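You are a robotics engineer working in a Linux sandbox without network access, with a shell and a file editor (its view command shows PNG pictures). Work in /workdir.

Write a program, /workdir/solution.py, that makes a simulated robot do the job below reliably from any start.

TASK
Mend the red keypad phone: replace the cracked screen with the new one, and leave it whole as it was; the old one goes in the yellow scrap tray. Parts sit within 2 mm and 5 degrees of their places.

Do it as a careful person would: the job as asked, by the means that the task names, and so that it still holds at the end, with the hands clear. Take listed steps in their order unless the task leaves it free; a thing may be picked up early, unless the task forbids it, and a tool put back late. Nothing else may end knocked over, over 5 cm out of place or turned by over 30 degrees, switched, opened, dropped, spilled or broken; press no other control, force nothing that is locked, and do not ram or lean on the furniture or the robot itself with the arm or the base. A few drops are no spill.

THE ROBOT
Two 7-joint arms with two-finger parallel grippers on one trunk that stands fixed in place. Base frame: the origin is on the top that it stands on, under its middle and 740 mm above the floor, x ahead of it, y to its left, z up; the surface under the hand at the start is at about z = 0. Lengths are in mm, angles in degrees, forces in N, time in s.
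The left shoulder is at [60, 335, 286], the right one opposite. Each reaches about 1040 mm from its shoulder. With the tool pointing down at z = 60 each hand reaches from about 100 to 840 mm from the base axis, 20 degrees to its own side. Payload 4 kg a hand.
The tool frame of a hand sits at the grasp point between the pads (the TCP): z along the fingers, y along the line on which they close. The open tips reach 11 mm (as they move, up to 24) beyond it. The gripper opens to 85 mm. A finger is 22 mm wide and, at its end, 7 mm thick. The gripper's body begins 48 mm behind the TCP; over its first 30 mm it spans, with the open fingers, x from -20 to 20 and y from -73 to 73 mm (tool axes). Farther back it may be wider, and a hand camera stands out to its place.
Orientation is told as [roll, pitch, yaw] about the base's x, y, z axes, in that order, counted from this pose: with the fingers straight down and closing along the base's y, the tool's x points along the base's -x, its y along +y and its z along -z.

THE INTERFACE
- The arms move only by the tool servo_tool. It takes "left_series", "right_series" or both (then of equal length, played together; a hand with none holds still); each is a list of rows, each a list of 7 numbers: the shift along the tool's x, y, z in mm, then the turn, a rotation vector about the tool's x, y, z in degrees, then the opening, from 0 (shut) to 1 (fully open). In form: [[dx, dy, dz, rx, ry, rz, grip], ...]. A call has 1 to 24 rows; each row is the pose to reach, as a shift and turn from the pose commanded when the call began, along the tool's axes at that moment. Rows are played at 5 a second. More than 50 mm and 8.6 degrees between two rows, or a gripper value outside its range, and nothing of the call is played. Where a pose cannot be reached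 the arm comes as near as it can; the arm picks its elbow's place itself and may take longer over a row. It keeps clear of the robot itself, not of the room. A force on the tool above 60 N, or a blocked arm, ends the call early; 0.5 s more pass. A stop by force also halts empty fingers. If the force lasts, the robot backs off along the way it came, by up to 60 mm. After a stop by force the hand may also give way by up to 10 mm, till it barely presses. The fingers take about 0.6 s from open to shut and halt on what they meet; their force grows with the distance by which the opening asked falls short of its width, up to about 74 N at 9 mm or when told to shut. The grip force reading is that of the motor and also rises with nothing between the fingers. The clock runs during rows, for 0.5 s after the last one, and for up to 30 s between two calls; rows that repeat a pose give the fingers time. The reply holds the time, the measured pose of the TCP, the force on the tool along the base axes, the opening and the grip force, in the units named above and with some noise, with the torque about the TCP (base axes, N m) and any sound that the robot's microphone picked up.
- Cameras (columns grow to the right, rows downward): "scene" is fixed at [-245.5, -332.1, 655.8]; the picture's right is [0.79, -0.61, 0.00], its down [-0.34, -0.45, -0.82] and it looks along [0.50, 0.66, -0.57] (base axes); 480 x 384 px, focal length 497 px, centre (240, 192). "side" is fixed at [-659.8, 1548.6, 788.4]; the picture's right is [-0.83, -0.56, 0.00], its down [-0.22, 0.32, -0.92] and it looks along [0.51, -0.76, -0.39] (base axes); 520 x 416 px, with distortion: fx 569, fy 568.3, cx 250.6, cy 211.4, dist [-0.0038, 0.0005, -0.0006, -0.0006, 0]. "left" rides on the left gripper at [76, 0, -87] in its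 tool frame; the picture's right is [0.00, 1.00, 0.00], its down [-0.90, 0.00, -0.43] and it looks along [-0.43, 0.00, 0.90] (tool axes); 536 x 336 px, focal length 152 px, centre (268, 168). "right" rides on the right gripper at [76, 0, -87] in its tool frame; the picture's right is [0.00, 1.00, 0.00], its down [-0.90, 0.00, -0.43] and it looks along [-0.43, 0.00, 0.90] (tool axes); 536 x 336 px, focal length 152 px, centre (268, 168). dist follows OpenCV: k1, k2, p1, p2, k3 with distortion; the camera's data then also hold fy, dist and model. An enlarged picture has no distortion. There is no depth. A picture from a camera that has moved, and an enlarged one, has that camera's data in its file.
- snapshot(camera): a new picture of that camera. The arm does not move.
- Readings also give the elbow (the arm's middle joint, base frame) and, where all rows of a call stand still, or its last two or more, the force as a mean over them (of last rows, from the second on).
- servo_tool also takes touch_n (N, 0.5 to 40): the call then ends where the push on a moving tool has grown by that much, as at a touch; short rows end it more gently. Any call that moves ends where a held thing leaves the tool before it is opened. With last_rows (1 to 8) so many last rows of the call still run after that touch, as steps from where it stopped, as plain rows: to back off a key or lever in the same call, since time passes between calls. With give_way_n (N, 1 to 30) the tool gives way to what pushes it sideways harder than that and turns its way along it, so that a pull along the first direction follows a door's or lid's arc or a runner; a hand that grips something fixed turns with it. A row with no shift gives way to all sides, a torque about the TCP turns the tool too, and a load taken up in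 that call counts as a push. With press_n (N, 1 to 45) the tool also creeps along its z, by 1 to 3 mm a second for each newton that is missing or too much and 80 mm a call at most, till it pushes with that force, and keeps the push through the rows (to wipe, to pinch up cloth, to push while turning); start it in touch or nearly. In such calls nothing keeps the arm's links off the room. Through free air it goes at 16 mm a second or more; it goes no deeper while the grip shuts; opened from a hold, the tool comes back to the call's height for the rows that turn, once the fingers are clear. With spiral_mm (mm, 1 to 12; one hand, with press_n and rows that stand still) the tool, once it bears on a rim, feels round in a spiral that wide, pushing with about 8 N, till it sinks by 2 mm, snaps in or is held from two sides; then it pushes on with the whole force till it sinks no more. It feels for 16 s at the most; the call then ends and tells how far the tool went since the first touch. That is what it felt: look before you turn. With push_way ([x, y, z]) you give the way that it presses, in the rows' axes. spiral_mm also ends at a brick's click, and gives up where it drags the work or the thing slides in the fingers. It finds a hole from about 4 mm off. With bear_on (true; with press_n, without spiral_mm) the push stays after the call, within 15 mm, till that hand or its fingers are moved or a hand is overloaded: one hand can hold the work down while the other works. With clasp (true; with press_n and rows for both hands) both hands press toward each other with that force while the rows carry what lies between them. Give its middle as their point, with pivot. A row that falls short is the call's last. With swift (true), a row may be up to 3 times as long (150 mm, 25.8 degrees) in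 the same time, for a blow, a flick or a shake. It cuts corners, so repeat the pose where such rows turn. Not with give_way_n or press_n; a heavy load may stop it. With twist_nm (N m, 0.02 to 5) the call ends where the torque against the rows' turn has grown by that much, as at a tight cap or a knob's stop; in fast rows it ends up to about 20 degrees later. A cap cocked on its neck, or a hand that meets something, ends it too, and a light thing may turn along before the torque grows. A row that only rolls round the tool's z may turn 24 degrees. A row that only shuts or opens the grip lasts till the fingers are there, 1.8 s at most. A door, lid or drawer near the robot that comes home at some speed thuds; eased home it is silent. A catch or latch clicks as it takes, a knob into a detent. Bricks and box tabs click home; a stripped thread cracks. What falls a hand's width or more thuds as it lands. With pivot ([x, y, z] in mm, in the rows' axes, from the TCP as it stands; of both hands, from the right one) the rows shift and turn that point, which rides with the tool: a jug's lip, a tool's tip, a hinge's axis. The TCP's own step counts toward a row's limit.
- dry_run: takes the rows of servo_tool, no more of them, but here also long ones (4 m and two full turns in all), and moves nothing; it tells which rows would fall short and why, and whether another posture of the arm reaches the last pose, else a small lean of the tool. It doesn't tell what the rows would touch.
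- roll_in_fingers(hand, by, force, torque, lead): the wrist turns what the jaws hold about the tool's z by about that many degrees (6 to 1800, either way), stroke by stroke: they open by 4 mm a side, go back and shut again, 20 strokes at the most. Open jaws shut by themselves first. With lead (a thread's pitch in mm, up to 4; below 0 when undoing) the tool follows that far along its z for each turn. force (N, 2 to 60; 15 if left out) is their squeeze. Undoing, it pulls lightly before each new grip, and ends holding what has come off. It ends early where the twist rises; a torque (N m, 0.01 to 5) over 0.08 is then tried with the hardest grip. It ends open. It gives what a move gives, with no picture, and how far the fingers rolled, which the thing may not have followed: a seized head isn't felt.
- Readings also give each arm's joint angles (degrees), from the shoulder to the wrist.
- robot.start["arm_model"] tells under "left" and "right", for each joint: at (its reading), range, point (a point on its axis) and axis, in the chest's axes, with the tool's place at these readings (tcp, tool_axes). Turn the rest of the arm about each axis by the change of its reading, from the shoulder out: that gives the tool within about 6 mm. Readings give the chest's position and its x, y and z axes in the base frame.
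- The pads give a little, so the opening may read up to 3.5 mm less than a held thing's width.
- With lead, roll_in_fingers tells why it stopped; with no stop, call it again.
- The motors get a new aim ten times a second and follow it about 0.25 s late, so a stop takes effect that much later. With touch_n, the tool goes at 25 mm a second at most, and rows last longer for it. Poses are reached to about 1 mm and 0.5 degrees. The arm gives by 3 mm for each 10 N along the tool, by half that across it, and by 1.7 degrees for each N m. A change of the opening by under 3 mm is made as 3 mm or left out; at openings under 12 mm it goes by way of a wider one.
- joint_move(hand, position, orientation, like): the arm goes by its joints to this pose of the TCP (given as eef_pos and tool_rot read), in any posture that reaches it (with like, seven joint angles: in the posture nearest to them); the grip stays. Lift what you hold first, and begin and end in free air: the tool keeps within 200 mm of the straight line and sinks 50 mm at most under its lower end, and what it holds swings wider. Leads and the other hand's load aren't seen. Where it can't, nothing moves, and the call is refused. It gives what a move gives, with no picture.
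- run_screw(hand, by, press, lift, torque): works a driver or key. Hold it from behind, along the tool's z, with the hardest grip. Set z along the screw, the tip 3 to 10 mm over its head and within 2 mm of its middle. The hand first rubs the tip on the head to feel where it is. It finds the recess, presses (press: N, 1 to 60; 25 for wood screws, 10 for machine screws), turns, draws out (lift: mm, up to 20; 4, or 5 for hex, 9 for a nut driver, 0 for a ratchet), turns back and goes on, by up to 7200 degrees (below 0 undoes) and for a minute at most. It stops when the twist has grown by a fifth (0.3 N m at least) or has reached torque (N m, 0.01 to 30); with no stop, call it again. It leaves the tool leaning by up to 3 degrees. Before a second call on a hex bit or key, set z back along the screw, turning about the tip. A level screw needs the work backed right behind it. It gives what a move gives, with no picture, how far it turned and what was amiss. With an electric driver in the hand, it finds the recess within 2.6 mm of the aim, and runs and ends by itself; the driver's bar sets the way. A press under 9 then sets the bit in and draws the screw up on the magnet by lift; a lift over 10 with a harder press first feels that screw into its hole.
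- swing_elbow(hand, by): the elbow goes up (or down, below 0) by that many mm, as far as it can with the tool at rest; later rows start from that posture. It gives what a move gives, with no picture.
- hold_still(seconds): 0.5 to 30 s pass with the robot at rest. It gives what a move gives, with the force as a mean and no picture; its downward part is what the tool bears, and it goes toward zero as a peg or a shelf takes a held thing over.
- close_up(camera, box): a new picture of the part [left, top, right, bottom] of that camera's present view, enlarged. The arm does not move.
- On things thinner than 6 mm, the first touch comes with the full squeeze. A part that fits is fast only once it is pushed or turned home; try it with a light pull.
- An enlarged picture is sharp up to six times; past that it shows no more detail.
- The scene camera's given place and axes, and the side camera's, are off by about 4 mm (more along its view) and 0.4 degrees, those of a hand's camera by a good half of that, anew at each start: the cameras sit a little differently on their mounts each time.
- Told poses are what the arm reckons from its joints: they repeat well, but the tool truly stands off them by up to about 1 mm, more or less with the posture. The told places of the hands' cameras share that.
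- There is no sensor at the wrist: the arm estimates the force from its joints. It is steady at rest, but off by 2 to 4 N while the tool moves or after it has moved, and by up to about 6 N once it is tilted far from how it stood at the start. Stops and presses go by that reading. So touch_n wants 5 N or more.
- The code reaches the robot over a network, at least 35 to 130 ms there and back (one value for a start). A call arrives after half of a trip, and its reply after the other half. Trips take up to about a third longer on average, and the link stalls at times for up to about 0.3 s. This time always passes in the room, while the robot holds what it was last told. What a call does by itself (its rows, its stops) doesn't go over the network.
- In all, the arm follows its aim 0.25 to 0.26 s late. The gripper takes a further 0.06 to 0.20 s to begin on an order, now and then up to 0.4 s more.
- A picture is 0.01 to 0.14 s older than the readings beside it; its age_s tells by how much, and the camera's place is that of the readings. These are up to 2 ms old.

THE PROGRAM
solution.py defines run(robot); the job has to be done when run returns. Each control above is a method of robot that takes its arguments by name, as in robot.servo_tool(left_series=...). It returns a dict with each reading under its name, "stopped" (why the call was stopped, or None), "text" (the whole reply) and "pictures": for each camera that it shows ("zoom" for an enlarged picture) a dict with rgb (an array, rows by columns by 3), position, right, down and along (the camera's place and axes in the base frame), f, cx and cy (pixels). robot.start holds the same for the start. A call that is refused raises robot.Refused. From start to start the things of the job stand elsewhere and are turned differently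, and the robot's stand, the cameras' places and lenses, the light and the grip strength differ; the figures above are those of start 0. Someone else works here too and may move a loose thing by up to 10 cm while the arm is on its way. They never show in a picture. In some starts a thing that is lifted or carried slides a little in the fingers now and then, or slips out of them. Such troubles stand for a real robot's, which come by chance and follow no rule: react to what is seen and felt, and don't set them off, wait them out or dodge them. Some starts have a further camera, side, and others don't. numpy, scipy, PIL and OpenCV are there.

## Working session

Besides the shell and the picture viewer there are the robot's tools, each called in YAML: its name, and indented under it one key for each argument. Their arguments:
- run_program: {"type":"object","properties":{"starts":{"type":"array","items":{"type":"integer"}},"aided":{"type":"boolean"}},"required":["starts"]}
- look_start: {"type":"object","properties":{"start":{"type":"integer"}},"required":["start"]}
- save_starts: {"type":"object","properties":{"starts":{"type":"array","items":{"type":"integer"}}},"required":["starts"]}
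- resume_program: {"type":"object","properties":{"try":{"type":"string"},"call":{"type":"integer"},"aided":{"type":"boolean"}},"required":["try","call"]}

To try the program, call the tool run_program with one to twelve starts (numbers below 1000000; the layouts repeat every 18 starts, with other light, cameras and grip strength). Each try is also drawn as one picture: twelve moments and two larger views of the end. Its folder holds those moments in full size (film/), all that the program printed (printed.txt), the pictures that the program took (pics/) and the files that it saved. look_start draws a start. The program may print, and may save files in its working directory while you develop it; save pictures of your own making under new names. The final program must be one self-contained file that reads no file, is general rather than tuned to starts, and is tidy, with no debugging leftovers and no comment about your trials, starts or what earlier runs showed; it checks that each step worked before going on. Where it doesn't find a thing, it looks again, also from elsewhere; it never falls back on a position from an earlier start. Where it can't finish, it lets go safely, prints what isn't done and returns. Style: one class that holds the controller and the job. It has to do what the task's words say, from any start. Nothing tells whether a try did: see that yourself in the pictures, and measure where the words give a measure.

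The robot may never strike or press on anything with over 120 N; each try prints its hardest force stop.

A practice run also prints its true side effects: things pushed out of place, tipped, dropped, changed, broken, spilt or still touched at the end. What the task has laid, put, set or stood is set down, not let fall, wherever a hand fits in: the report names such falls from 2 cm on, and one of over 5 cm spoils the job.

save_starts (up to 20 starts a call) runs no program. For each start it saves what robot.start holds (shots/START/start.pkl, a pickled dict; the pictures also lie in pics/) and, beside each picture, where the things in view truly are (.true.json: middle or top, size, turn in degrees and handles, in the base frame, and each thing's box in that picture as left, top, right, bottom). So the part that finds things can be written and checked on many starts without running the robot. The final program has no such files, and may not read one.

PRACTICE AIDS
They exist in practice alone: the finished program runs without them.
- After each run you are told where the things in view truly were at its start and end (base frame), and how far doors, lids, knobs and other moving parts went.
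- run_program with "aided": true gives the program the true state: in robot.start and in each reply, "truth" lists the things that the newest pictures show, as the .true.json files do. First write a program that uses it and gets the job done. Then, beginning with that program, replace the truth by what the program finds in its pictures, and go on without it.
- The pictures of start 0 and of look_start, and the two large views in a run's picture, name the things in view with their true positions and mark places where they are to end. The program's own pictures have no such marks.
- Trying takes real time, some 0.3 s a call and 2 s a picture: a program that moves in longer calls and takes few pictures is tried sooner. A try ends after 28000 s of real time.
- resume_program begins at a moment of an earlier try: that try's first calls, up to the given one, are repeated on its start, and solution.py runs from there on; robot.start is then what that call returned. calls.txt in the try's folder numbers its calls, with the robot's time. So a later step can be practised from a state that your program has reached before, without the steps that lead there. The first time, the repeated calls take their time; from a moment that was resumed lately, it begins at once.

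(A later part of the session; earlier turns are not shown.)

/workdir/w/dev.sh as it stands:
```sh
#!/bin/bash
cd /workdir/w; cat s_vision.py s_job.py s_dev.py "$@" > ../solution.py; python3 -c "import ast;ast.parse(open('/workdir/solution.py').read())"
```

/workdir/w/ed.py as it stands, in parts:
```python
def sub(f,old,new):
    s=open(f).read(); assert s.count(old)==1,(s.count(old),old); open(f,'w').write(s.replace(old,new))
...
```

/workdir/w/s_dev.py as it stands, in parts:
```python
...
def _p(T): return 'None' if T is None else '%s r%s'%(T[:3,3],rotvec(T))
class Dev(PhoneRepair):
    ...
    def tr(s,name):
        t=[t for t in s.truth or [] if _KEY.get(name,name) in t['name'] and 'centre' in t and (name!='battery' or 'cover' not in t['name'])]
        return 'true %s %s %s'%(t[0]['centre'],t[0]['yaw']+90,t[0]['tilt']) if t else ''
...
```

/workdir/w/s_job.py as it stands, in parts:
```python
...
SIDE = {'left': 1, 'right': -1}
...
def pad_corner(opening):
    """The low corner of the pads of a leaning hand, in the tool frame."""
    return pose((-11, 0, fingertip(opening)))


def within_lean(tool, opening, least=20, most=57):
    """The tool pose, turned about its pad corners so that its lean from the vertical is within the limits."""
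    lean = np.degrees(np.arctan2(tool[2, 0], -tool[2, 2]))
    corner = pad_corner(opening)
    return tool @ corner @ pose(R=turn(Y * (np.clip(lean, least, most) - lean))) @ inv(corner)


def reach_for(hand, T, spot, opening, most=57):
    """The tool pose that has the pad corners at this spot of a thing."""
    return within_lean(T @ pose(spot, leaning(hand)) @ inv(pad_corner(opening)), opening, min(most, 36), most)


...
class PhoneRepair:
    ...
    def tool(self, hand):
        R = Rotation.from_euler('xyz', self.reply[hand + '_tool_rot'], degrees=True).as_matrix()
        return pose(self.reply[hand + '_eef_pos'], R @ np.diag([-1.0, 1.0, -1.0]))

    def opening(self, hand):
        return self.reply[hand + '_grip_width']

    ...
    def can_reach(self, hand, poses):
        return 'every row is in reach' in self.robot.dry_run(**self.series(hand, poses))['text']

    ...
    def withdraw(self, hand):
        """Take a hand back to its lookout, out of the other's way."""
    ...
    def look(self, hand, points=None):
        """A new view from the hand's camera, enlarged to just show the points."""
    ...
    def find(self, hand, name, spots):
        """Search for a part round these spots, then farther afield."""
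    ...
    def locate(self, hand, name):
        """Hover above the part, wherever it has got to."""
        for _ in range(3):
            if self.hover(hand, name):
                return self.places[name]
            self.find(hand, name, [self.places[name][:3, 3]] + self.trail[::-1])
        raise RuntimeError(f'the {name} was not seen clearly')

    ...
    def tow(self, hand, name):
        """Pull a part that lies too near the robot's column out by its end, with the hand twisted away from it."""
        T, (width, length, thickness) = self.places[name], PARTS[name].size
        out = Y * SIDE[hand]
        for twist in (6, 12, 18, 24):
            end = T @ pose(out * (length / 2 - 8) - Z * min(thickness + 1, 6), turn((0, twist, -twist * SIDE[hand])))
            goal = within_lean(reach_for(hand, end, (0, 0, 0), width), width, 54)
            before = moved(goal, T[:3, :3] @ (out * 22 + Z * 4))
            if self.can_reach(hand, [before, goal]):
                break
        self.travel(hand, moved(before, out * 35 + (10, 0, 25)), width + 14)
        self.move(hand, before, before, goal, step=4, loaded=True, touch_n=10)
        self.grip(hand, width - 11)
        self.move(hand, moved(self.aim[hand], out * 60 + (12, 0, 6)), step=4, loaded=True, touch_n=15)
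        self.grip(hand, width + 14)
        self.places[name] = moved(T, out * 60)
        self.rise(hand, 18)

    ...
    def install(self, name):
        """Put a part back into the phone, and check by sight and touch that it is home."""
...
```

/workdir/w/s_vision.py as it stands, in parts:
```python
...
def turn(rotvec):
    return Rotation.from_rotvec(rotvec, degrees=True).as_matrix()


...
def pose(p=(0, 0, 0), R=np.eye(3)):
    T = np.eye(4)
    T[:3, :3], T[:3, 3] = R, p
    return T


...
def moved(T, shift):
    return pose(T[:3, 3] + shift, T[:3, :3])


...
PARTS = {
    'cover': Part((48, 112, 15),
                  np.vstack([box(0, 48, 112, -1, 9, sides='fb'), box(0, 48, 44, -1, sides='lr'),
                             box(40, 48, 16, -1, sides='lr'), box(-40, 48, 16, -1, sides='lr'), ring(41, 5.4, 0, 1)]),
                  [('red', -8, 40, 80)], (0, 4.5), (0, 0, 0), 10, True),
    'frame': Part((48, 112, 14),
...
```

```bash
cd /workdir/w; cat s_vision.py; cat s_dev.py; cat x_1002.py x_t.py x_drop.py
```

```text
"""Replace the cracked screen of the red keypad phone.

The left hand takes the phone apart onto the ribbed rest and builds it up again. The right hand
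brings the new screen to the rest and takes the cracked one to the scrap tray. Both hands lean,
so that one corner of each pad grips a part while the hand camera looks down on it.

Poses are 4 x 4 matrices in the base frame (mm). A part's frame sits in the middle of its top face,
with y along the phone toward the camera end and z up.
"""
import re
from collections import namedtuple
from contextlib import suppress
from functools import partial

import cv2
import numpy as np
from scipy.ndimage import gaussian_filter1d
from scipy.spatial.transform import Rotation

X, Y, Z = np.eye(3)


# ---------------------------------------------------------------- geometry

def turn(rotvec):
    return Rotation.from_rotvec(rotvec, degrees=True).as_matrix()


def rotvec(R):
    return Rotation.from_matrix(R[:3, :3]).as_rotvec(degrees=True)


def pose(p=(0, 0, 0), R=np.eye(3)):
    T = np.eye(4)
    T[:3, :3], T[:3, 3] = R, p
    return T


def inv(T):
    return np.linalg.inv(T)


def apply(T, points):
    return np.asarray(points, float) @ T[:3, :3].T + T[:3, 3]


def moved(T, shift):
    return pose(T[:3, 3] + shift, T[:3, :3])


def heading(T):
    return np.degrees(np.arctan2(-T[0, 1], T[1, 1]))


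def tilt(T):
    return np.degrees(np.arccos(np.clip(T[2, 2], -1, 1)))


def flat(x, y, z, yaw=0.0):
    return pose((x, y, z), turn(Z * yaw))


def wrap(angle, period=360):
    return (angle + period / 2) % period - period / 2


def gap(A, B):
    """Shift and turn from pose B to pose A, along the base axes."""
    return A[:3, 3] - B[:3, 3], rotvec(A[:3, :3] @ B[:3, :3].T)


def blend(A, B, share):
    shift, spin = gap(B, A)
    return pose(A[:3, 3] + share * shift, turn(share * spin) @ A[:3, :3])


def fingertip(opening):
    """How far the pads reach beyond the TCP."""
    return np.sqrt(57.5 ** 2 - (opening / 2 - 5.5) ** 2) - 33


def gripper_boxes(opening):
    """Opposite corners, in the tool frame, of boxes round one finger's pad and links and round the body."""
    half, tip = opening / 2, fingertip(opening)
    return np.array([((-12, half - 0.7, tip - 37), (12, half + 8, tip + 0.5)),
                     ((-14, half + 4, tip - 45), (14, half + 14, tip - 9)),
                     ((-20, half - 1, -60), (20, half + 32, tip - 42)),
                     ((-37, -60, -130), (37, 60, -62))])


# ---------------------------------------------------------------- shapes
# An edge point is (x, y, z, outward normal, sign); sign is +1 where it is brighter outside,
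# -1 where it is darker outside and 0 where that depends on the background.

def line(a, b, normal, sign=0, spacing=1.5):
    count = max(2, int(np.linalg.norm(np.subtract(b, a)) / spacing) + 1)
    return np.array([[*p, *normal, sign] for p in np.linspace(a, b, count)])


def box(y, width, length, z=0.0, corner=1.0, sign=0, sides='lrfb', spacing=1.5):
    a, b, c = width / 2, length / 2, corner
    ends = {'l': ((-a, y - b + c, z), (-a, y + b - c, z), -X), 'r': ((a, y - b + c, z), (a, y + b - c, z), X),
            'f': ((c - a, y + b, z), (a - c, y + b, z), Y), 'b': ((c - a, y - b, z), (a - c, y - b, z), -Y)}
    return np.vstack([line(*ends[side], sign, spacing) for side in sides])


def ring(y, radius, z=0.0, sign=0):
    normals = [turn(Z * a) @ X for a in range(0, 360, 15)]
    return np.array([[*(radius * n + (0, y, z)), *n, sign] for n in normals])


# size: width, length, thickness; patches: (colour, y, width, length) areas on the top face;
# grip: y of the pad corners and their depth under the top; seat: its place from the cover's top;
# rim: how far above its seat it stands when it hangs on the guides; snaps: whether it clicks in.
Part = namedtuple('Part', 'size edges patches grip seat rim snaps')

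SCREEN_EDGES = [box(0, 33.7, 41.7), box(-15.4, 14, 11, sides='lrf')]
BATTERY_EDGES = [box(-23.8, 30, 40, corner=1.5, sign=-1), box(1.9, 30, 9.5, corner=1.5, sign=-1, sides='lrf')]
PARTS = {
    'cover': Part((48, 112, 15),
                  np.vstack([box(0, 48, 112, -1, 9, sides='fb'), box(0, 48, 44, -1, sides='lr'),
                             box(40, 48, 16, -1, sides='lr'), box(-40, 48, 16, -1, sides='lr'), ring(41, 5.4, 0, 1)]),
                  [('red', -8, 40, 80)], (0, 4.5), (0, 0, 0), 10, True),
    'frame': Part((48, 112, 14),
                  np.vstack([box(0, 47.6, 110.4, -5, 9, spacing=4), box(25, 22, 13, 0, 4, -1),
                             box(40.8, 8.6, 8.6, 0, 1, -1), *BATTERY_EDGES]),
                  [('grey', 0, 40, 100), ('blue', 2, 26, 7)], (-5, 12), (0, 0, -1), 6.5, True),
    'board': Part((39, 100, 1.2),
                  np.vstack([box(0.2, 38.8, 100, 0, 2), box(30.9, 26, 26, 1.6, 1.5, -1), box(-20.2, 16, 25.2, 1, 1.5)]),
                  [('green', 4, 34, 22), ('green', -42, 34, 12), ('grey', 30, 22, 22)],
                  (0, 3.3), (0, 0, -9.2), 3.5, True),
    'plate': Part((34, 42, 1.6),
                  np.vstack([box(0, 33.7, 41.6), box(10, 21.8, 9.9, 0, 3, 1), box(-10, 21.8, 9.9, 0, 3, 1)]),
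                  [('grey', 0, 30, 38)], (0, 2.5), (0, 26, -10.6), 1.5, False),
    'cracked screen': Part((34, 42, 3.4), np.vstack(SCREEN_EDGES),
                           [('grey', 6, 19, 17), ('orange', -15.5, 11, 8)], (0, 3.2), (0, 26, -12.2), 4.8, False),
    'new screen': Part((34, 42, 3.4), np.vstack(SCREEN_EDGES + [box(6, 22, 20, 0, 1.5, 1)]),
                       [('green', 6, 19, 17), ('orange', -15.5, 11, 8)], (0, 3.2), (0, 26, -12.2), 4.8, False),
}
SURE, FOUND = 0.88, 0.68
HUES = {'red': (2, 16), 'orange': (30, 13), 'yellow': (48, 14), 'green': (135, 40), 'blue': (205, 25)}


# ---------------------------------------------------------------- vision
# A view is a picture's dict, with the camera's place corrected and the hand's pose and opening added.

def camera_pose(picture):
    return pose(picture['position'], np.transpose([picture['right'], picture['down'], picture['along']]))


def project(view, points):
    d = np.asarray(points, float) - view['position']
    depth = np.maximum(d @ view['along'], 1e-3)
    return np.stack([view['cx'] + view['f'] * (d @ view['right']) / depth,
                     view['cy'] + view['f'] * (d @ view['down']) / depth], -1)


def sample(view, points, layer='root'):
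    uv = np.clip(project(view, points) - 0.5, -1e4, 1e4).astype(np.float32)
    return cv2.remap(view[layer], uv[..., 0], uv[..., 1], cv2.INTER_LINEAR, borderMode=cv2.BORDER_REPLICATE)


def visible(view, points):
    """Which points lie within the picture and are not behind the gripper."""
    height, width = view['rgb'].shape[:2]
    uv = project(view, points)
    seen = (uv > 2).all(-1) & (uv[..., 0] < width - 2) & (uv[..., 1] < height - 2)
    to_tool = inv(view['tool'])
    eye, ray = apply(to_tool, view['position']), apply(to_tool, points)
    ray = ray - eye
    ray[..., 1] = np.abs(ray[..., 1] + eye[1]) - eye[1]
    for low, high in gripper_boxes(view['opening']):
        with np.errstate(divide='ignore', invalid='ignore'):
            a, b = (low - eye) / ray, (high - eye) / ray
        enter, leave = np.minimum(a, b).max(-1), np.maximum(a, b).min(-1)
        seen &= ~((enter < leave) & (enter < 1) & (leave > 0))
    return seen


def colour_map(root, colour):
    """How well each pixel fits the colour, from 0 to 1."""
    hue, saturation, value = cv2.split(cv2.cvtColor(root * root, cv2.COLOR_RGB2HSV))
    vivid = np.clip((saturation - 0.27) / 0.16, 0, 1) * np.clip((value - 0.06) / 0.06, 0, 1)
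    if colour == 'grey':
        return 1 - np.clip((saturation - 0.36) / 0.16, 0, 1) * np.clip((value - 0.08) / 0.08, 0, 1)
    middle, spread = HUES[colour]
    return vivid * np.clip((spread - np.abs(wrap(hue - middle))) / 6 + 1, 0, 1)


def edge_response(view, edges, T, reach):
    """Offsets along the normals, and each edge point's contrast at these offsets."""
    points, normals = apply(T, edges[:, :3]), edges[:, 3:6] @ T[:3, :3].T
    along = np.cross(T[:3, 2], normals)
    step = max(0.08, reach / 30)
    count = int(reach / step) + 4
    offsets = np.arange(-count, count + 1) * step
    rays = points[:, None] + offsets[:, None] * normals[:, None]
    profile = np.mean([sample(view, rays + t * along[:, None]) for t in (-0.5, 0, 0.5)], 0)
    pixel = np.median((points - view['position']) @ view['along']) / view['f']
    blur = max(1.2 * step, 0.6 * pixel)
    slope = gaussian_filter1d(profile, blur / step, axis=1, order=1) * 2.5 * np.hypot(blur, pixel) / step
    contrast = np.linalg.norm(slope, axis=2)
    contrast[slope.sum(2) * edges[:, 6:] < 0] = 0
    return offsets[4:-4], contrast[:, 4:-4]


def vote(view, edges, T, reach, swing):
    """The shift (up to reach) and turn (up to swing) in the part's plane that meets most edges."""
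    lever = np.radians(np.cross(edges[:, :3], edges[:, 3:6])[:, 2])
    longest = np.abs(lever).max()
    offsets, contrast = edge_response(view, edges, T, 1.2 * reach + swing * longest)
    votes, step = contrast / (contrast + 0.08), offsets[1] - offsets[0]
    shifts = np.arange(-reach, reach + step / 2, step)
    normals, group = np.unique(edges[:, 3:5].round(2), axis=0, return_inverse=True)
    best = (-1, 0, 0, 0)
    for angle in np.linspace(-swing, swing, 2 * int(swing * longest / step) + 1):
        index = np.rint((shifts + angle * lever[:, None] - offsets[0]) / step).astype(int)
        met = np.take_along_axis(votes, np.clip(index, 0, len(offsets) - 1), 1)
        total = sum(np.interp(shifts[:, None] * n[0] + shifts * n[1], shifts, met[group.ravel() == k].sum(0))
                    for k, n in enumerate(normals))
        i, j = np.unravel_index(total.argmax(), total.shape)
        best = max(best, (total[i, j], shifts[i], shifts[j], angle))
    return T @ flat(best[1], best[2], 0, best[3])


def refine(view, edges, T, freedom, reaches):
    """Least-squares fit of the edges; freedom is the expected error in x, y, z and the three turns.

    Gives the pose and the share of the edge points that lie on an edge of the picture.
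    """
    start, prior, rows = T, np.diag(1 / np.square(freedom)), np.arange(len(edges))
    for reach in reaches:
        offsets, contrast = edge_response(view, edges, T, reach)
        before, inner, after = contrast[:, :-2], contrast[:, 1:-1], contrast[:, 2:]
        peaks = inner * (inner >= before) * (inner > after)
        k = (peaks * np.exp(-0.5 * (offsets[1:-1] / reach) ** 2)).argmax(1)
        a, b, c = before[rows, k], inner[rows, k], after[rows, k]
        found = offsets[k + 1] + (offsets[1] - offsets[0]) * np.clip(0.5 * (a - c) / (a - 2 * b + c - 1e-9), -1, 1)
        trust = np.clip((peaks[rows, k] - 0.03) / 0.08, 0, 1)
        normals = edges[:, 3:6] @ T[:3, :3].T
        planes = np.cross(apply(T, edges[:, :3]) + found[:, None] * normals - view['position'],
                          np.cross(T[:3, 2], normals))
        planes /= np.linalg.norm(planes, axis=1)[:, None]
        for round_ in range(5):
            arms = edges[:, :3] @ T[:3, :3].T
            miss = ((arms + T[:3, 3] - view['position']) * planes).sum(1)
            J = np.c_[planes, np.radians(np.cross(arms, planes))]
            weight = trust / (1 + (miss / (reach * (0.3 if round_ else 1))) ** 2) / 0.09
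            step = -np.linalg.solve(J.T @ (J * weight[:, None]) + prior,
                                    J.T @ (weight * miss) + prior @ np.concatenate(gap(T, start)))
            T = pose(T[:3, 3] + step[:3], turn(step[3:]) @ T[:3, :3])
    return T, float(np.mean(trust * (np.abs(miss) < 0.6 * reach)))


def colour_fit(view, part, T):
    """How well the worst of the part's coloured areas agrees with the picture."""
    fits = [1.0]
    for colour, y, width, length in part.patches:
        u, v = np.meshgrid(np.linspace(-width / 2, width / 2, 9), y + np.linspace(-length / 2, length / 2, 9))
        points = apply(T, np.dstack([u, v, 0 * u]))
        seen = visible(view, points)
        if seen.sum() > 8:
            fits.append(colour_map(sample(view, points), colour)[seen].mean())
    return min(fits)


def fit(view, part, guess, reach=4.0, swing=4.0, sway=4.0):
    """The pose of a part near the guess, and a score from 0 to 1; sway is the tilt to allow for."""
    grain = max(1.0, np.linalg.norm(guess[:3, 3] - view['position']) / view['f'] / 0.5)
    T, score = guess, 0.0
    for reaches in ((1.5, 1.0), (0.8, 0.6, 0.5)):
        edges = part.edges[visible(view, apply(T, part.edges[:, :3]))]
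        if len(edges) < 0.4 * len(part.edges):
            return guess, 0.0
        if T is guess:
            T = vote(view, edges, T, reach, swing)
        T, score = refine(view, edges, T, (20, 20, 2 * sway, sway, sway, 20), grain * np.array(reaches))
    return T, score * min(1.0, colour_fit(view, part, T) / 0.6)


def best_of(results):
    return max(results, key=lambda result: result[1])


def fit_widely(view, part, guess):
    """As fit, for a part that may lie askew or higher than thought."""
    sight = guess[:3, 3] - view['position']
    best = (guess, 0.0)
    for nearer in (0, 0.06, -0.06):
        for lean in ((0, 0), (14, 0), (-14, 0), (0, 16), (0, -16), (28, 0), (-28, 0), (0, 32), (0, -32)):
            tried = moved(guess, -nearer * sight) @ pose(R=turn((*lean, 0)))
            best = best_of([best, fit(view, part, tried, 7, 8, 8)])
            if best[1] > SURE:
                return best
    return best_of([best, fit(view, part, best[0], 2, 3, 8)])


def top_view(view, middle, half):
    """The picture seen from straight above at 1 mm a pixel, and which of its pixels are valid."""
    x, y = np.meshgrid(np.arange(-half, half + 1.0), np.arange(-half, half + 1.0))
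    points = np.dstack([x, y, 0 * x]) + middle
    return sample(view, points), visible(view, points)


def candidates(view, part, middle, half, count=6):
    """Rough level poses where the part's edges and colours best match the picture."""
    root, seen = top_view(view, middle, half)
    smooth = cv2.GaussianBlur(root, (0, 0), 0.7)
    gx, gy = (cv2.Sobel(smooth, cv2.CV_32F, dx, 1 - dx) / 4 for dx in (1, 0))
    norm = (gx * gx + gy * gy).sum(2) + 0.04 ** 2
    inner = cv2.erode(seen.astype(np.uint8), np.ones((5, 5), np.uint8))
    layers = [cv2.GaussianBlur(m.sum(2) / norm * inner, (0, 0), 1.2) for m in (gx * gx - gy * gy, 2 * gx * gy)]
    layers += [colour_map(root, patch[0]) * seen for patch in part.patches]
    size = int(np.hypot(*part.size[:2]) / 2) + 3
    found = []
    for yaw in np.arange(-180, 180, 6 if size < 45 else 4):
        T = flat(size, size, 0, yaw)
        stamps = np.zeros((len(layers), 2 * size + 1, 2 * size + 1), np.float32)
        u, v = np.rint(apply(T, part.edges[:, :3])[:, :2]).astype(int).T
        angle = 2 * (np.arctan2(part.edges[:, 4], part.edges[:, 3]) + np.radians(yaw))
        np.add.at(stamps[0], (v, u), 2 * np.cos(angle) / len(u))
        np.add.at(stamps[1], (v, u), 2 * np.sin(angle) / len(u))
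        for stamp, (_, y, width, length) in zip(stamps[2:], part.patches):
< truncated lines 324-326 >
...v2.fillConvexPoly(stamp, np.rint(corners[:, :2]).astype(np.int32), 1)
            stamp /= stamp.sum() * len(part.patches)
        match = sum(cv2.filter2D(layer.astype(np.float32), -1, stamp, borderType=cv2.BORDER_CONSTANT)
                    for layer, stamp in zip(layers, stamps))
        for _ in range(2):
            _, score, _, (u, v) = cv2.minMaxLoc(match)
            found.append((score, u, v, yaw))
            cv2.circle(match, (u, v), 15, -1, -1)
    kept = []
    for _, u, v, yaw in sorted(found, reverse=True):
        if all(np.hypot(u - a, v - b) > 8 or abs(wrap(yaw - c)) > 20 for a, b, c in kept):
            kept.append((u, v, yaw))
            if len(kept) == count:
                break
    return [flat(middle[0] + u - half, middle[1] + v - half, middle[2], yaw) for u, v, yaw in kept]


def search(view, part, middle, half):
    """The best pose of the part within half of the middle, and its score."""
    best = (None, 0.0)
    for guess in candidates(view, part, middle, half):
        T, score = fit_widely(view, part, guess)
        if tilt(T) < 50 and -6 < T[2, 3] < 55:
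            best = best_of([best, (T, score)])
        if best[1] > SURE:
            break
    return best


def find_areas(view, colour, middle, half, size):
    """Level poses of the rectangles of this colour and size (x, y), the nearest to the middle first."""
    root, seen = top_view(view, middle, half)
    mask = ((colour_map(root, colour) > 0.5) & seen).astype(np.uint8)
    mask = cv2.morphologyEx(cv2.morphologyEx(mask, cv2.MORPH_OPEN, np.ones((3, 3))), cv2.MORPH_CLOSE, np.ones((9, 9)))
    areas = []
    for contour in cv2.findContours(mask, cv2.RETR_EXTERNAL, cv2.CHAIN_APPROX_NONE)[0]:
        (u, v), sides, yaw = cv2.minAreaRect(contour)
        if (sides[0] > sides[1]) != (size[0] > size[1]):
            sides, yaw = sides[::-1], yaw + 90
        if all(0.88 < ratio < 1.35 for ratio in np.divide(sides, size)):
            areas.append(flat(middle[0] + u - half, middle[1] + v - half, middle[2], wrap(yaw, 180)))
    return sorted(areas, key=lambda T: np.linalg.norm(T[:3, 3] - middle))


def camera_error(view, tool, opening):
    """How far the hand camera sits off its told place (tool axes), from the light strips on the pads."""
    edges = []
    for side in (-1, 1):
        inner, outer = side * (opening / 2 + 2.07), side * (opening / 2 + 6.87)
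        edges += [line((inner, -2, 0), (inner, -32, 0), side * X, 1),
                  line((outer, -12, 0), (outer, -32, 0), side * X, -1),
                  line((inner + side, -34.7, 0), (outer - side, -34.7, 0), Y, 1, 0.3),
                  line((inner, 0, 0), (outer - side, 0, 0), Y, 0, 0.5)]
    edges = np.vstack(edges)
    told = tool @ pose((11, 0, fingertip(opening)), np.eye(3)[:, (1, 2, 0)])
    sight = apply(told, (0, -17, 0)) - view['position']
    results = [refine(view, edges, vote(view, edges, moved(told, farther * sight), 9, 0),
                      (50, 50, 50, 0.01, 0.01, 0.01), (1.2, 0.7, 0.5)) for farther in (-0.06, -0.03, 0, 0.03, 0.06)]
    T, score = best_of(results)
    return tool[:3, :3].T @ (told[:3, 3] - T[:3, 3]) - (2.15, 0, 0.5), score


# ---- development logging
import pickle as _pk, traceback as _tb, time as _time
np.set_printoptions(precision=2, suppress=True, linewidth=220)
_KEY={'cover':'red battery cover','frame':'inner frame','board':'keypad board','plate':'backing plate','bare frame':'inner frame'}
def _p(T): return 'None' if T is None else '%s r%s'%(T[:3,3],rotvec(T))
class Dev(PhoneRepair):
    def __init__(s,robot):
        s.f=open('log.txt','w',buffering=1); s.shots=[]; s.truth=None; s.depth=0; s.notes=[]
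        for m in ('close_up','snapshot'):
            def wrap_(fn):
                def g(**k):
                    r=fn(**k); s.truth=r.get('truth'); return r
                return g
            try: setattr(robot,m,wrap_(getattr(robot,m)))
            except Exception as e: print('nowrap',e)
        for h in SIDE:
            if h not in robot.start.setdefault('pictures',{}): robot.start['pictures'][h]=robot.snapshot(camera=h)['pictures'][h]
        super().__init__(robot); s.states=[]
    def save(s,tag):
        s.states.append((s.reply['clock'],tag,_pk.dumps({k:getattr(s,k) for k in 'aim asked camera_shift phone places trail holding in_hand slots pinch sounds'.split()})))
    def log(s,*a): print('%6.1f'%s.reply['clock'],' '*s.depth,*a,file=s.f)
    def note(s,t): s.notes.append(t); s.log('**',t)
    def tr(s,name):
        t=[t for t in s.truth or [] if _KEY.get(name,name) in t['name'] and 'centre' in t and (name!='battery' or 'cover' not in t['name'])]
        return 'true %s %s %s'%(t[0]['centre'],t[0]['yaw']+90,t[0]['tilt']) if t else ''
    def play(s,hand,poses,loaded=False,**o):
        ok=super().play(hand,poses,loaded,**o); t=s.reply['text']
        h=[l for l in t.split('\n') if l.startswith('heard')]
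        if h: s.log('~',h)
        if not ok and 'changed by as much' not in (s.reply['stopped'] or ''):
            s.log('!!',hand,(s.reply['stopped'] or '')[:110],[l[:200] for l in t.split('\n') if 'out of reach' in l],s.tool(hand)[:3,3],'goal',poses[-1][:3,3]); s.notes.append('!'+(s.reply['stopped'] or ': reach').split(': ')[1][:22])
        return ok
    def view(s,hand,picture):
        v=super().view(hand,picture); d={k:x for k,x in v.items() if k!='root'}; d['rgb']=cv2.imencode('.jpg',v['rgb'],[1,95,cv2.IMWRITE_JPEG_SAMPLING_FACTOR,cv2.IMWRITE_JPEG_SAMPLING_FACTOR_444])[1]
        s.shots.append(dict(v=d,hand=hand,truth=s.truth,clock=s.reply['clock'])); return v
    def measure(s,hand,name,guess):
        T=super().measure(hand,name,guess); sh=s.shots[-1]; sh.update(name=name,guess=guess,T=T)
        v=dict(sh['v']); v['rgb']=cv2.imdecode(v['rgb'],1); v['root']=np.sqrt(v['rgb'].astype(np.float32)/255)
        F,sc=fit(v,PARTS[name],guess if T is None else T,1,1)
        s.log('measure #%d'%(len(s.shots)-1),name,_p(T),'free %.2f dz %.1f'%(sc,F[2,3]-(guess if T is None else T)[2,3]),'d',None if T is None else gap(T,guess)[0],s.tr(name),'w',s.opening(hand)); return T
    def settle(s,hand,goal,*tol):
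        t=s.reply['clock']; ok=super().settle(hand,goal,*tol); s.log('settle',*gap(s.tool(hand),goal),'%.0fs'%(s.reply['clock']-t)); return ok
    def touch(s,hand,depth,force=6):
        a=s.tool(hand); r=super().touch(hand,depth,force); s.log('touch %.1f'%depth,r,*gap(s.tool(hand),a)); return r
    def press(s,limit):
        a=s.tool('left'); F=[]; m=s.move
        def mv(*x,**k):
            r=m(*x,**k); F.append(s.reply['left_ft_force']); return r
        s.move=mv; super().press(limit); del s.move; s.log('press',s.clicked,F[-2:],gap(s.tool('left'),a)[0])
        if len(F)>1: s.notes.append('p%.0f%s'%(F[-2][2],'' if s.clicked else '-'))
    def off_seat(s,name):
        r=super().off_seat(name); s.log('off_seat',np.array(r),_p(inv(s.seat(name))@s.places[name])); return r
def _wrap(m):
    def g(s,*a,**k):
        d=[x if isinstance(x,(str,int,float)) else _p(x) if isinstance(x,np.ndarray) and x.shape==(4,4) else '..' for x in a]
        s.log('>',m,*d); s.depth+=1; t0=s.reply['clock']; s.save((m,*[x for x in a if isinstance(x,str)]))
        try: r=getattr(PhoneRepair,m)(s,*a,**k)
        finally: s.depth-=1
        if m in('take_apart','survey'): s.log(s.reply['left_joint angles'],s.reply['left_elbow'])
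        if m in('drag','tow','press_home') and (m!='press_home' or s.depth>1): s.notes.append(m)
        if m=='rock': s.notes.append('R%.0f'%(s.reply['clock']-t0)+''.join(x[0] for x in s.sounds))
        if m=='find': s.log('< found #%d'%(len(s.shots)-1),_p(s.places[a[1]]),s.tr(a[1])); s.notes.append('F')
        elif m=='come_in': s.log('<',s.camera_shift[a[0]])
        elif m=='find_tray': s.log('<',r,_p(s.places.get('tray')))
        elif m in('survey','take_apart'): s.log('<',_p(s.phone),_p(s.places['rest']))
        elif r is not None: s.log('<',m,_p(r) if isinstance(r,np.ndarray) else r)
        if m=='choose_grip' and r!=GRIPS[0]: s.notes.append('g%s'%(r,))
        if m in('carry','insert','reach_down') and not r: s.notes.append(m[0]+'-')
        return r
    setattr(Dev,m,g)
for _m in 'come_in survey take_apart find pick tap carry put_down lay_out insert press_home install find_tray tray_goal scrap choose_grip reach_down in_tray drag tow take_off rock'.split(): _wrap(_m)
def _finish(d):
    print(d.reply['clock'],' '.join(d.notes)); _pk.dump(d.shots,open('views.pkl','wb')); _pk.dump(d.states,open('states.pkl','wb'))
def run(robot):
    d=Dev(robot)
    try: d.run()
    except Exception: print(_tb.format_exc()[-900:])
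    _finish(d)

import base64 as _b
def run(robot):
    d=Dev(robot); st=_pk.loads(_b.b64decode(b'gASVIwwAAAAAAAB9lCiMA2FpbZR9lCiMBGxlZnSUjBZudW1weS5fY29yZS5tdWx0aWFycmF5lIwMX3JlY29uc3RydWN0lJOUjAVudW1weZSMB25kYXJyYXmUk5RLAIWUQwFilIeUUpQoSwFLBEsEhpRoB4wFZHR5cGWUk5SMAmY4lImIh5RSlChLA4wBPJROTk5K/////0r/////SwB0lGKJQ4AERA3KZzVdv8vVkjr8/++/NmfwJ1MxRT9cj8L1KJxkQF2XBnmEhOS/GmzwJ1MxRT8Q2ec1fI7ov1K4HoXrAYRA4q56cHiO6D/JQQ3KZzVdv1mXBnmEhOS/j8L1KFwvZUAAAAAAAAAAAAAAAAAAAAAAAAAAAAAAAAAAAAAAAADwP5R0lGKMBXJpZ2h0lGgGaAlLAIWUaAuHlFKUKEsBSwRLBIaUaBOJQ4DeD9UX8oeYvmH0Kn3//+8/vEiBPlrgRj/hehSuR0FwQHHnnowYluQ/Mowk35+BQb9fKH/BwX/oP7gehetR+FhAcLSSJcJ/6D8Q9ykvvXM9P/89WTgYluS/wvUoXI9CZUAAAAAAAAAAAAAAAAAAAAAAAAAAAAAAAAAAAAAAAADwP5R0lGJ1jAVhc2tlZJR9lChoA0s8aBhLPHWMDGNhbWVyYV9zaGlmdJR9lChoA2gGaAlLAIWUaAuHlFKUKEsBSwOFlGgTiUMYgI94QbEsrb86tAcmo9b1PyqjIx3wPeM/lHSUYmgYaAZoCUsAhZRoC4eUUpQoSwFLA4WUaBOJQxjMVDUKduLkv4Ddvn044+Q/gBCapqoDAkCUdJRidYwFcGhvbmWUaAZoCUsAhZRoC4eUUpQoSwFLBEsEhpRoE4lDgOnpvqfG/+8/6qqgQlJKfr8AAAAAAAAAAM4UnWIW32VA6aqgQlJKfj/q6b6nxv/vPwAAAAAAAAAAbOwZZz0bdUAAAAAAAAAAAAAAAAAAAAAAAAAAAAAA8D8TJaRJPndAQAAAAAAAAAAAAAAAAAAAAAAAAAAAAAAAAAAAAAAAAPA/lHSUYowGcGxhY2VzlH2UKIwEcmVzdJRoBmgJSwCFlGgLh5RSlChLAUsESwSGlGgTiUOAAAAAAAAA8D8AAAAAAAAAAAAAAAAAAAAAAAAAAABAY0AAAAAAAAAAAAAAAAAAAPA/AAAAAAAAAAAfhetRuMqAQAAAAAAAAAAAAAAAAAAAAAAAAAAAAADwP0yUkCb53CdAAAAAAAAAAAAAAAAAAAAAAAAAAAAAAAAAAAAAAAAA8D+UdJRijAVjb3ZlcpRoBmgJSwCFlGgLh5RSlChLAUsESwSGlGgTiUOA3Y8+5vL/7z87Hdz3rPRsP/Xm5ftk12q+l/wcdRyuSUDftq33rPRsv3eWK+by/+8/VmOB6o9s8T7fZbXW5kOBQC7mZeTkL30+292Go3xs8b5fBu3////vP3vf8RmH8TpAAAAAAAAAAAAAAAAAAAAAAAAAAAAAAAAAAAAAAAAA8D+UdJRijANqaWeUaAZoCUsAhZRoC4eUUpQoSwFLBEsEhpRoE4lDgANDWtTU/+8/BTke4xRIer8AAAAAAAAAAL9z0pZB32VABTke4xRIej8DQ1rU1P/vPwAAAAAAAAAAcQ13GL4cdUAAAAAAAAAAAAAAAAAAAAAAAQAAAAAA8D+YKCFN8rkbQAAAAAAAAAAAAAAAAAAAAAAAAAAAAAAAAAAAAAAAAPA/lHSUYowJZmFjZXBsYXRllGgGaAlLAIWUaAuHlFKUKEsBSwRLBIaUaBOJQ4ADQ1rU1P/vPwU5HuMUSHq/AAAAAAAAAAC/c9KWQd9lQAU5HuMUSHo/A0Na1NT/7z8AAAAAAAAAAHENdxi+HHVAAAAAAAAAAAAAAAAAAAAAAAEAAAAAAPA/JkpIk3zuOUAAAAAAAAAAAAAAAAAAAAAAAAAAAAAAAAAAAAAAAADwP5R0lGKMBWZyYW1llGgGaAlLAIWUaAuHlFKUKEsBSwRLBIaUaBOJQ4Dh0xAY///vP0v3pPwzdU6/dRnV1YbF3j4B5WtaihxdQFWfG2AzdU4/0omtF///7z+GNkE/2UwEP5Sf0mFJH4FAFXWuwSrs3r7Qlg5d7ksEv99Glf///+8/bfIflYTwOUAAAAAAAAAAAAAAAAAAAAAAAAAAAAAAAAAAAAAAAADwP5R0lGKMBWJvYXJklGgGaAlLAIWUaAuHlFKUKEsBSwRLBIaUaBOJQ4CrJmsE5v/vPwaCznSlY3S/mvv/wTJNsb7O8s87WkRvQJzYOnWlY3Q/ubJoBOb/7z+I0A83d2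jZPvwB6OCaU4FAIfMTbaHLsD6v8rKl5W3Zvrhn/f///+8/9XQXj5c8KkAAAAAAAAAAAAAAAAAAAAAAAAAAAAAAAAAAAAAAAADwP5R0lGKMBXBsYXRllGgGaAlLAIWUaAuHlFKUKEsBSwRLBIaUaBOJQ4BGUF54/f/vP4B8iWHXclk/MytcvfNrhz7GGBCokjVnQDuiVWHXclm/ZyJdeP3/7z+j9IaTA2TRvjasEj08QYJABt2lpTpJiL5tWv6xt2PRPgDR/v///+8/jxK3af8NK0AAAAAAAAAAAAAAAAAAAAAAAAAAAAAAAAAAAAAAAADwP5R0lGKMDmNyYWNrZWQgc2NyZWVulGgGaAlLAIWUaAuHlFKUKEsBSwRLBIaUaBOJQ4DSd/213ETqP9JnY7Z9ReK/sPhtPFCjg79Hx6NYqqpSQEqT7byDReI/zdPPnkRF6j/m+0vRmidmv/INPAwoyGNArUW+U8xIgz8MMrW8Papqv3S4feqX/+8/ovMTw+hXGkAAAAAAAAAAAAAAAAAAAAAAAAAAAAAAAAAAAAAAAADwP5R0lGKMCm5ldyBzY3JlZW6UaAZoCUsAhZRoC4eUUpQoSwFLBEsEhpRoE4lDgOnpvqfG/+8/6qqgQlJKfr8AAAAAAAAAACuM50nv2GVA6aqgQlJKfj/q6b6nxv/vPwAAAAAAAAAATZ6efTq7dkAAAAAAAAAAAAAAAAAAAAAAAAAAAAAA8D/zFhVgSbs0QAAAAAAAAAAAAAAAAAAAAAAAAAAAAAAAAAAAAAAAAPA/lHSUYowIcGVkZXN0YWyUaAZoCUsAhZRoC4eUUpQoSwFLBEsEhpRoE4lDgOoMBaZbd+8/ut5XMfZHxz8AAAAAAAAAAHHkxA8ljGpAut5XMfZHx7/qDAWmW3fvPwAAAAAAAAAARnEBQ3S2YkAAAAAAAAAAAAAAAAAAAAAAAAAAAAAA8D8AAAAAAAAmQAAAAAAAAAAAAAAAAAAAAAAAAAAAAAAAAAAAAAAAAPA/lHSUYowDbWF0lGgGaAlLAIWUaAuHlFKUKEsBSwRLBIaUaBOJQ4DqDAWmW3fvP7reVzH2R8c/AAAAAAAAAAAwy4ZF0O5pQLreVzH2R8e/6gwFplt37z8AAAAAAAAAABwfvzaO02JAAAAAAAAAAAAAAAAAAAAAAAAAAAAAAPA/AAAAAAAACEAAAAAAAAAAAAAAAAAAAAAAAAAAAAAAAAAAAAAAAADwP5R0lGKMBHRyYXmUaAZoCUsAhZRoC4eUUpQoSwFLBEsEhpRoE4lDgAAAAAAAAPA/AAAAAAAAAAAAAAAAAAAAALBfSgbV3FJAAAAAAAAAAAAAAAAAAADwPwAAAAAAAAAAGLImm6fGY0AAAAAAAAAAAAAAAAAAAAAAAAAAAAAA8D8AAAAAAAA5QAAAAAAAAAAAAAAAAAAAAAAAAAAAAAAAAAAAAAAAAPA/lHSUYnWMBXRyYWlslF2UjAdob2xkaW5nlE6MB2luX2hhbmSUaAZoCUsAhZRoC4eUUpQoSwFLBEsEhpRoE4lDgCqIDTkqHjg/VuhnLNKR5D9AtiPrWIPoP+C/3dTh8iDAXOr2Gvb/7z+TfkEsQzNhP6cavdxiXmK/ACz5HNnp1j9LS18mvvtovykmwxFTg+g/mUhWMcqR5L9QfJ2pd5E1QAAAAAAAAAAAAAAAAAAAAAAAAAAAAAAAAAAAAAAAAPA/lHSUYowFc2xvdHOUfZQoaD9Kmf///0sPhpRoVErb////SwuGlGhbS2FLEIaUaGJLH0svhpRoaUsfSwCGlGhwSx9K0f///4aUdYwFcGluY2iURz/4AAAAAAAAjAZzb3VuZHOUXZR1Lg=='));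 st.pop('aim'); d.__dict__.update(st); d.asked['left']=85; d.slots=dict(SLOTS)
    for n in ('plate','board','frame','cover'): d.places[n]=d.seat(n)
    try: trial(d)
    except Exception: print(_tb.format_exc()[-300:])
    _finish(d)

def trial(d):
    d.find('left','cover',[d.phone[:3,3]]); d.locate('left','cover')
    g=d.grip
    def grip(h,o):
        a=d.tool(h)@pad_corner(48); d.look(h); print('before',o,a[:3,3],d.reply['left_ft_force'],d.tr('cover')); r=g(h,o); print('  w',d.opening(h)); return r
    d.grip=grip; d.tow('left','cover'); d.look('left'); print(d.tr('cover'))

# ---- harness: lets parts go in mid-carry
import zlib as _z
class Drop(Dev):
    def __init__(s,robot):
        super().__init__(robot); s.rng=np.random.default_rng(_z.crc32(robot.start['pictures']['left']['rgb'].tobytes())); s.done=set(); s.armed=False
    def carry(s,goal):
        hand,name=s.holding; key=(name,hand,int(goal[1,3]//70))
        s.armed=key not in s.done and s.rng.random()<DROP_P and np.linalg.norm(gap(goal,s.places[name])[0])>90; s.done.add(key)
        try: return super().carry(goal)
        finally: s.armed=False
    def move(s,hand,*goals,**k):
        if s.armed and len(goals)>4:
            s.armed=False; i=s.rng.integers(1,len(goals)); name=s.holding[1]
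            super().move(hand,*goals[:i+1],**k)
            T=s.tool(hand)@s.in_hand; d=np.r_[s.rng.uniform(-12,12,2),0]; yaw=s.rng.uniform(-22,22)
            T2=pose(T[:3,3]+d,turn(Z*yaw)@T[:3,:3]); tool=T2@inv(s.in_hand); P=s.outline(tool)
            tool[2,3]+=max(0,s.ground(P,name).max()+4-P[:,2].min())
            super().move(hand,moved(s.aim[hand],Z*(tool[2,3]-s.aim[hand][2,3])),tool,step=8)
            s.note('|%s@%.0f %.0f,%.0f,%.0f:'%(name[:3],s.reply['clock'],*T2[:2,3],yaw))
            s.grip(hand,PARTS[name].size[0]+8); s.move(hand,moved(goals[i],Z*10)); s.grip(hand,PARTS[name].size[0]-11)
            return False
        return super().move(hand,*goals,**k)
DROP_P=0.6
def run(robot):
    d=Drop(robot)
    try: d.run()
    except Exception: print(_tb.format_exc()[-900:])
    _finish(d)
```

```bash
cd /workdir/w; cat lg.sh ed.py res.py; cat > x_t.py <<'E'

def trial(d):
    d.find('left','cover',[d.phone[:3,3]]); d.locate('left','cover')
    T=d.places['cover']; print(_p(T), d.tr('cover'))
    width,length,thickness=PARTS['cover'].size; hand='left'; out=Y
    for inset in (8,14,20,26,32,40):
      s=''
      for twist in (0,6,12,18,24,30):
        end = T @ pose(out * (length / 2 - inset) - Z * min(thickness + 1, 6), turn((0, twist, -twist * SIDE[hand])))
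        goal = within_lean(reach_for(hand, end, (0, 0, 0), width), width, 54)
        before = moved(goal, T[:3, :3] @ (out * (14+inset) + Z * 4))
        s+=' %d'%d.can_reach(hand, [before, goal])
      print(inset,s)
    d.look('left')
E
./dev.sh x_1002.py x_t.py
```

```text
#!/bin/bash
# lg.sh RUN from to : compact log between clock times
awk -v a=$2 -v b=$3 '$1>=a && $1<=b' /workdir/runs/$1/log.txt | sed -E 's/ +/ /g; s/\[ /[/g; s/ \]/]/g; s/-0\. /0 /g; s/ d \[[^]]*\]//; s/the commanded pose is now the measured one//' | grep -v -E "${4:-XXXX}" | cut -c1-170
def sub(f,old,new):
    s=open(f).read(); assert s.count(old)==1,(s.count(old),old); open(f,'w').write(s.replace(old,new))
def between(f,a,b,new):
    s=open(f).read(); i=s.index(a); j=s.index(b,i+1); open(f,'w').write(s[:i]+new+s[j:])
J='/workdir/w/s_job.py'; V='/workdir/w/s_vision.py'; D='/workdir/w/s_dev.py'
# res.py RUN clock 'python statement using d' : builds solution.py that resumes at the last saved state <= clock; prints the call number
import sys,pickle,base64,subprocess
run,t=sys.argv[1],float(sys.argv[2])
S=[s for s in pickle.load(open(f'/workdir/runs/{run}/states.pkl','rb')) if s[0]<=t+0.06]
s=[x for x in S if x[0]==S[-1][0]][-1]
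calls=[l.split() for l in open(f'/workdir/runs/{run}/calls.txt') if l[0].isdigit()]
c=[c for c in calls if float(c[1])<=s[0]+0.06 and c[3]=='servo_tool'][-1]
open('/workdir/w/x_res.py','w').write(f'''
import base64 as _b
def run(robot):
    d=Dev(robot); d.__dict__.update(_pk.loads(_b.b64decode({base64.b64encode(s[2])!r})))
    try:
        {sys.argv[3]}
    except Exception: print(_tb.format_exc()[-400:])
    _finish(d)
''')
subprocess.run(['/workdir/w/dev.sh','x_res.py']); print(s[:2],'call',c[0])
```

resume_program:
  try: "051_start1002"
  call: 432
  aided: true

```text
start 1002: the program ran to its end; ended at 545 s after 44 calls; force stops 0; side effects: none; picture: runs/059_start1002/film.png
truly, at the start (base frame, mm): new screen middle [212.0, 149.0, 13.0], turned -101.0 degrees; red faceplate middle [175.0, 340.0, 19.0], turned -90.0 degrees; inner frame middle [175.0, 340.0, 24.0], turned -90.0 degrees; red battery cover middle [175.0, 340.0, 24.0], turned -90.0 degrees; yellow scrap tray top [80.0, 155.0, 4.0], turned -90.0 degrees; keypad phone leaflet middle [434.0, 349.0, 133.0], turned -84.0 degrees; screen rest middle [207.0, 150.0, 6.0], turned -101.0 degrees; ribbed rest middle [155.0, 540.0, 6.0], turned -90.0 degrees; yellow scrap tray middle [80.0, 155.0, 13.0], turned -90.0 degrees
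truly, at the end (base frame, mm): keypad battery middle [175.0, 321.0, 28.0], turned -90.0 degrees; inner frame middle [175.0, 340.0, 24.0], turned -90.0 degrees; red battery cover middle [145.0, 336.0, 25.0], turned -80.0 degrees; cracked screen middle [74.0, 157.0, 6.0], turned -55.0 degrees; yellow scrap tray top [80.0, 155.0, 4.0], turned -90.0 degrees; screen rest middle [207.0, 150.0, 6.0], turned -101.0 degrees; ribbed rest middle [156.0, 539.0, 6.0], turned -90.0 degrees; yellow scrap tray middle [80.0, 155.0, 13.0], turned -90.0 degrees; keypad phone leaflet middle [434.0, 349.0, 133.0], turned -84.0 degrees
[141.   333.52  31.23] r[ -4.51 -37.56  11.87] true [145.0, 336.0, 25.0] 10.0 37
8  0 1 1 1 1 1
14  0 1 1 1 1 1
20  0 0 0 0 0 0
26  0 0 0 0 0 0
32  0 0 0 0 0 0
40  0 0 0 0 0 0
542.5 F !reach
```

```bash
cd /workdir/w; python3 - <<'E'
from ed import *
sub(J,"end = T @ pose(out * (length / 2 - 8) - Z","end = T @ pose(out * (length / 2 - 15) - Z")
sub(J,"before = moved(goal, T[:3, :3] @ (out * 22 + Z * 4))","before = moved(goal, T[:3, :3] @ (out * 28 + Z * 4))")
E
cat > x_t.py <<'E'

def trial(d):
    d.find('left','cover',[d.phone[:3,3]]); d.locate('left','cover')
    g=d.grip
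    def grip(h,o):
        a=d.tool(h)@pad_corner(48); d.look(h); print('before',o,a[:3,3],d.reply['left_ft_force'],d.tr('cover')); r=g(h,o); print('  w',d.opening(h)); return r
    d.grip=grip; d.tow('left','cover'); d.look('left'); print(d.tr('cover'))
E
./dev.sh x_1002.py x_t.py
```

```text
(no output)
```

resume_program:
  try: "051_start1002"
  call: 432
  aided: true

```text
start 1002: the program ran to its end; ended at 557 s after 17 calls; force stops 0; side effects: none; picture: runs/060_start1002/film.png
truly, at the start (base frame, mm): new screen middle [212.0, 149.0, 13.0], turned -101.0 degrees; red faceplate middle [175.0, 340.0, 19.0], turned -90.0 degrees; inner frame middle [175.0, 340.0, 24.0], turned -90.0 degrees; red battery cover middle [175.0, 340.0, 24.0], turned -90.0 degrees; yellow scrap tray top [80.0, 155.0, 4.0], turned -90.0 degrees; keypad phone leaflet middle [434.0, 349.0, 133.0], turned -84.0 degrees; screen rest middle [207.0, 150.0, 6.0], turned -101.0 degrees; ribbed rest middle [155.0, 540.0, 6.0], turned -90.0 degrees; yellow scrap tray middle [80.0, 155.0, 13.0], turned -90.0 degrees
truly, at the end (base frame, mm): keypad battery middle [175.0, 321.0, 28.0], turned -90.0 degrees; inner frame middle [175.0, 340.0, 24.0], turned -90.0 degrees; red battery cover middle [159.0, 391.0, 25.0], turned -86.0 degrees; cracked screen middle [74.0, 157.0, 6.0], turned -55.0 degrees; yellow scrap tray top [80.0, 155.0, 4.0], turned -90.0 degrees; ribbed rest middle [156.0, 539.0, 6.0], turned -90.0 degrees; screen rest middle [207.0, 150.0, 6.0], turned -101.0 degrees; yellow scrap tray middle [80.0, 155.0, 13.0], turned -90.0 degrees; keypad phone leaflet middle [434.0, 349.0, 133.0], turned -84.0 degrees
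before 37 [137.57 372.63  21.29] [-0.1, 1.0, -0.8] true [145.0, 336.0, 25.0] 10.0 37
  w 49.1
before 62 [149.85 433.21  27.09] [-1.1, -4.0, 1.0] true [157.0, 395.0, 33.0] 9.0 38
  w 62.1
true [159.0, 391.0, 25.0] 4.0 22
557.0 F !reach tow
```

```bash
cd /workdir/w; cat > x_t.py <<'E'

def trial(d):
    d.find('left','cover',[d.phone[:3,3]]); d.install('cover'); d.withdraw('left')
E
./dev.sh x_1002.py x_t.py
```

```text
(no output)
```

resume_program:
  try: "051_start1002"
  call: 432
  aided: true

```text
start 1002: the program ran to its end; ended at 619 s after 78 calls; force stops 0; side effects: none; picture: runs/061_start1002/film.png
truly, at the start (base frame, mm): new screen middle [212.0, 149.0, 13.0], turned -101.0 degrees; red faceplate middle [175.0, 340.0, 19.0], turned -90.0 degrees; inner frame middle [175.0, 340.0, 24.0], turned -90.0 degrees; red battery cover middle [175.0, 340.0, 24.0], turned -90.0 degrees; yellow scrap tray top [80.0, 155.0, 4.0], turned -90.0 degrees; keypad phone leaflet middle [434.0, 349.0, 133.0], turned -84.0 degrees; screen rest middle [207.0, 150.0, 6.0], turned -101.0 degrees; ribbed rest middle [155.0, 540.0, 6.0], turned -90.0 degrees; yellow scrap tray middle [80.0, 155.0, 13.0], turned -90.0 degrees
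truly, at the end (base frame, mm): keypad battery middle [175.0, 321.0, 28.0], turned -90.0 degrees; inner frame middle [175.0, 340.0, 24.0], turned -90.0 degrees; red battery cover middle [175.0, 340.0, 24.0], turned -90.0 degrees; cracked screen middle [74.0, 157.0, 6.0], turned -55.0 degrees; yellow scrap tray top [80.0, 155.0, 4.0], turned -90.0 degrees; screen rest middle [207.0, 150.0, 6.0], turned -101.0 degrees; ribbed rest middle [156.0, 539.0, 6.0], turned -90.0 degrees; yellow scrap tray middle [80.0, 155.0, 13.0], turned -90.0 degrees; keypad phone leaflet middle [434.0, 349.0, 133.0], turned -84.0 degrees
618.9 F !reach gNone tow F p24
```

```bash
cd /workdir/w; python3 - <<'E'
from ed import *
sub(J,"""            if self.can_reach(hand, [before, goal]):
                break
        self.travel""","""            if self.can_reach(hand, [before, goal]):
                break
        else:
            raise RuntimeError(f'the {name} lies out of reach')
        self.travel""")
E
./dev.sh
```

```text
(no output)
```

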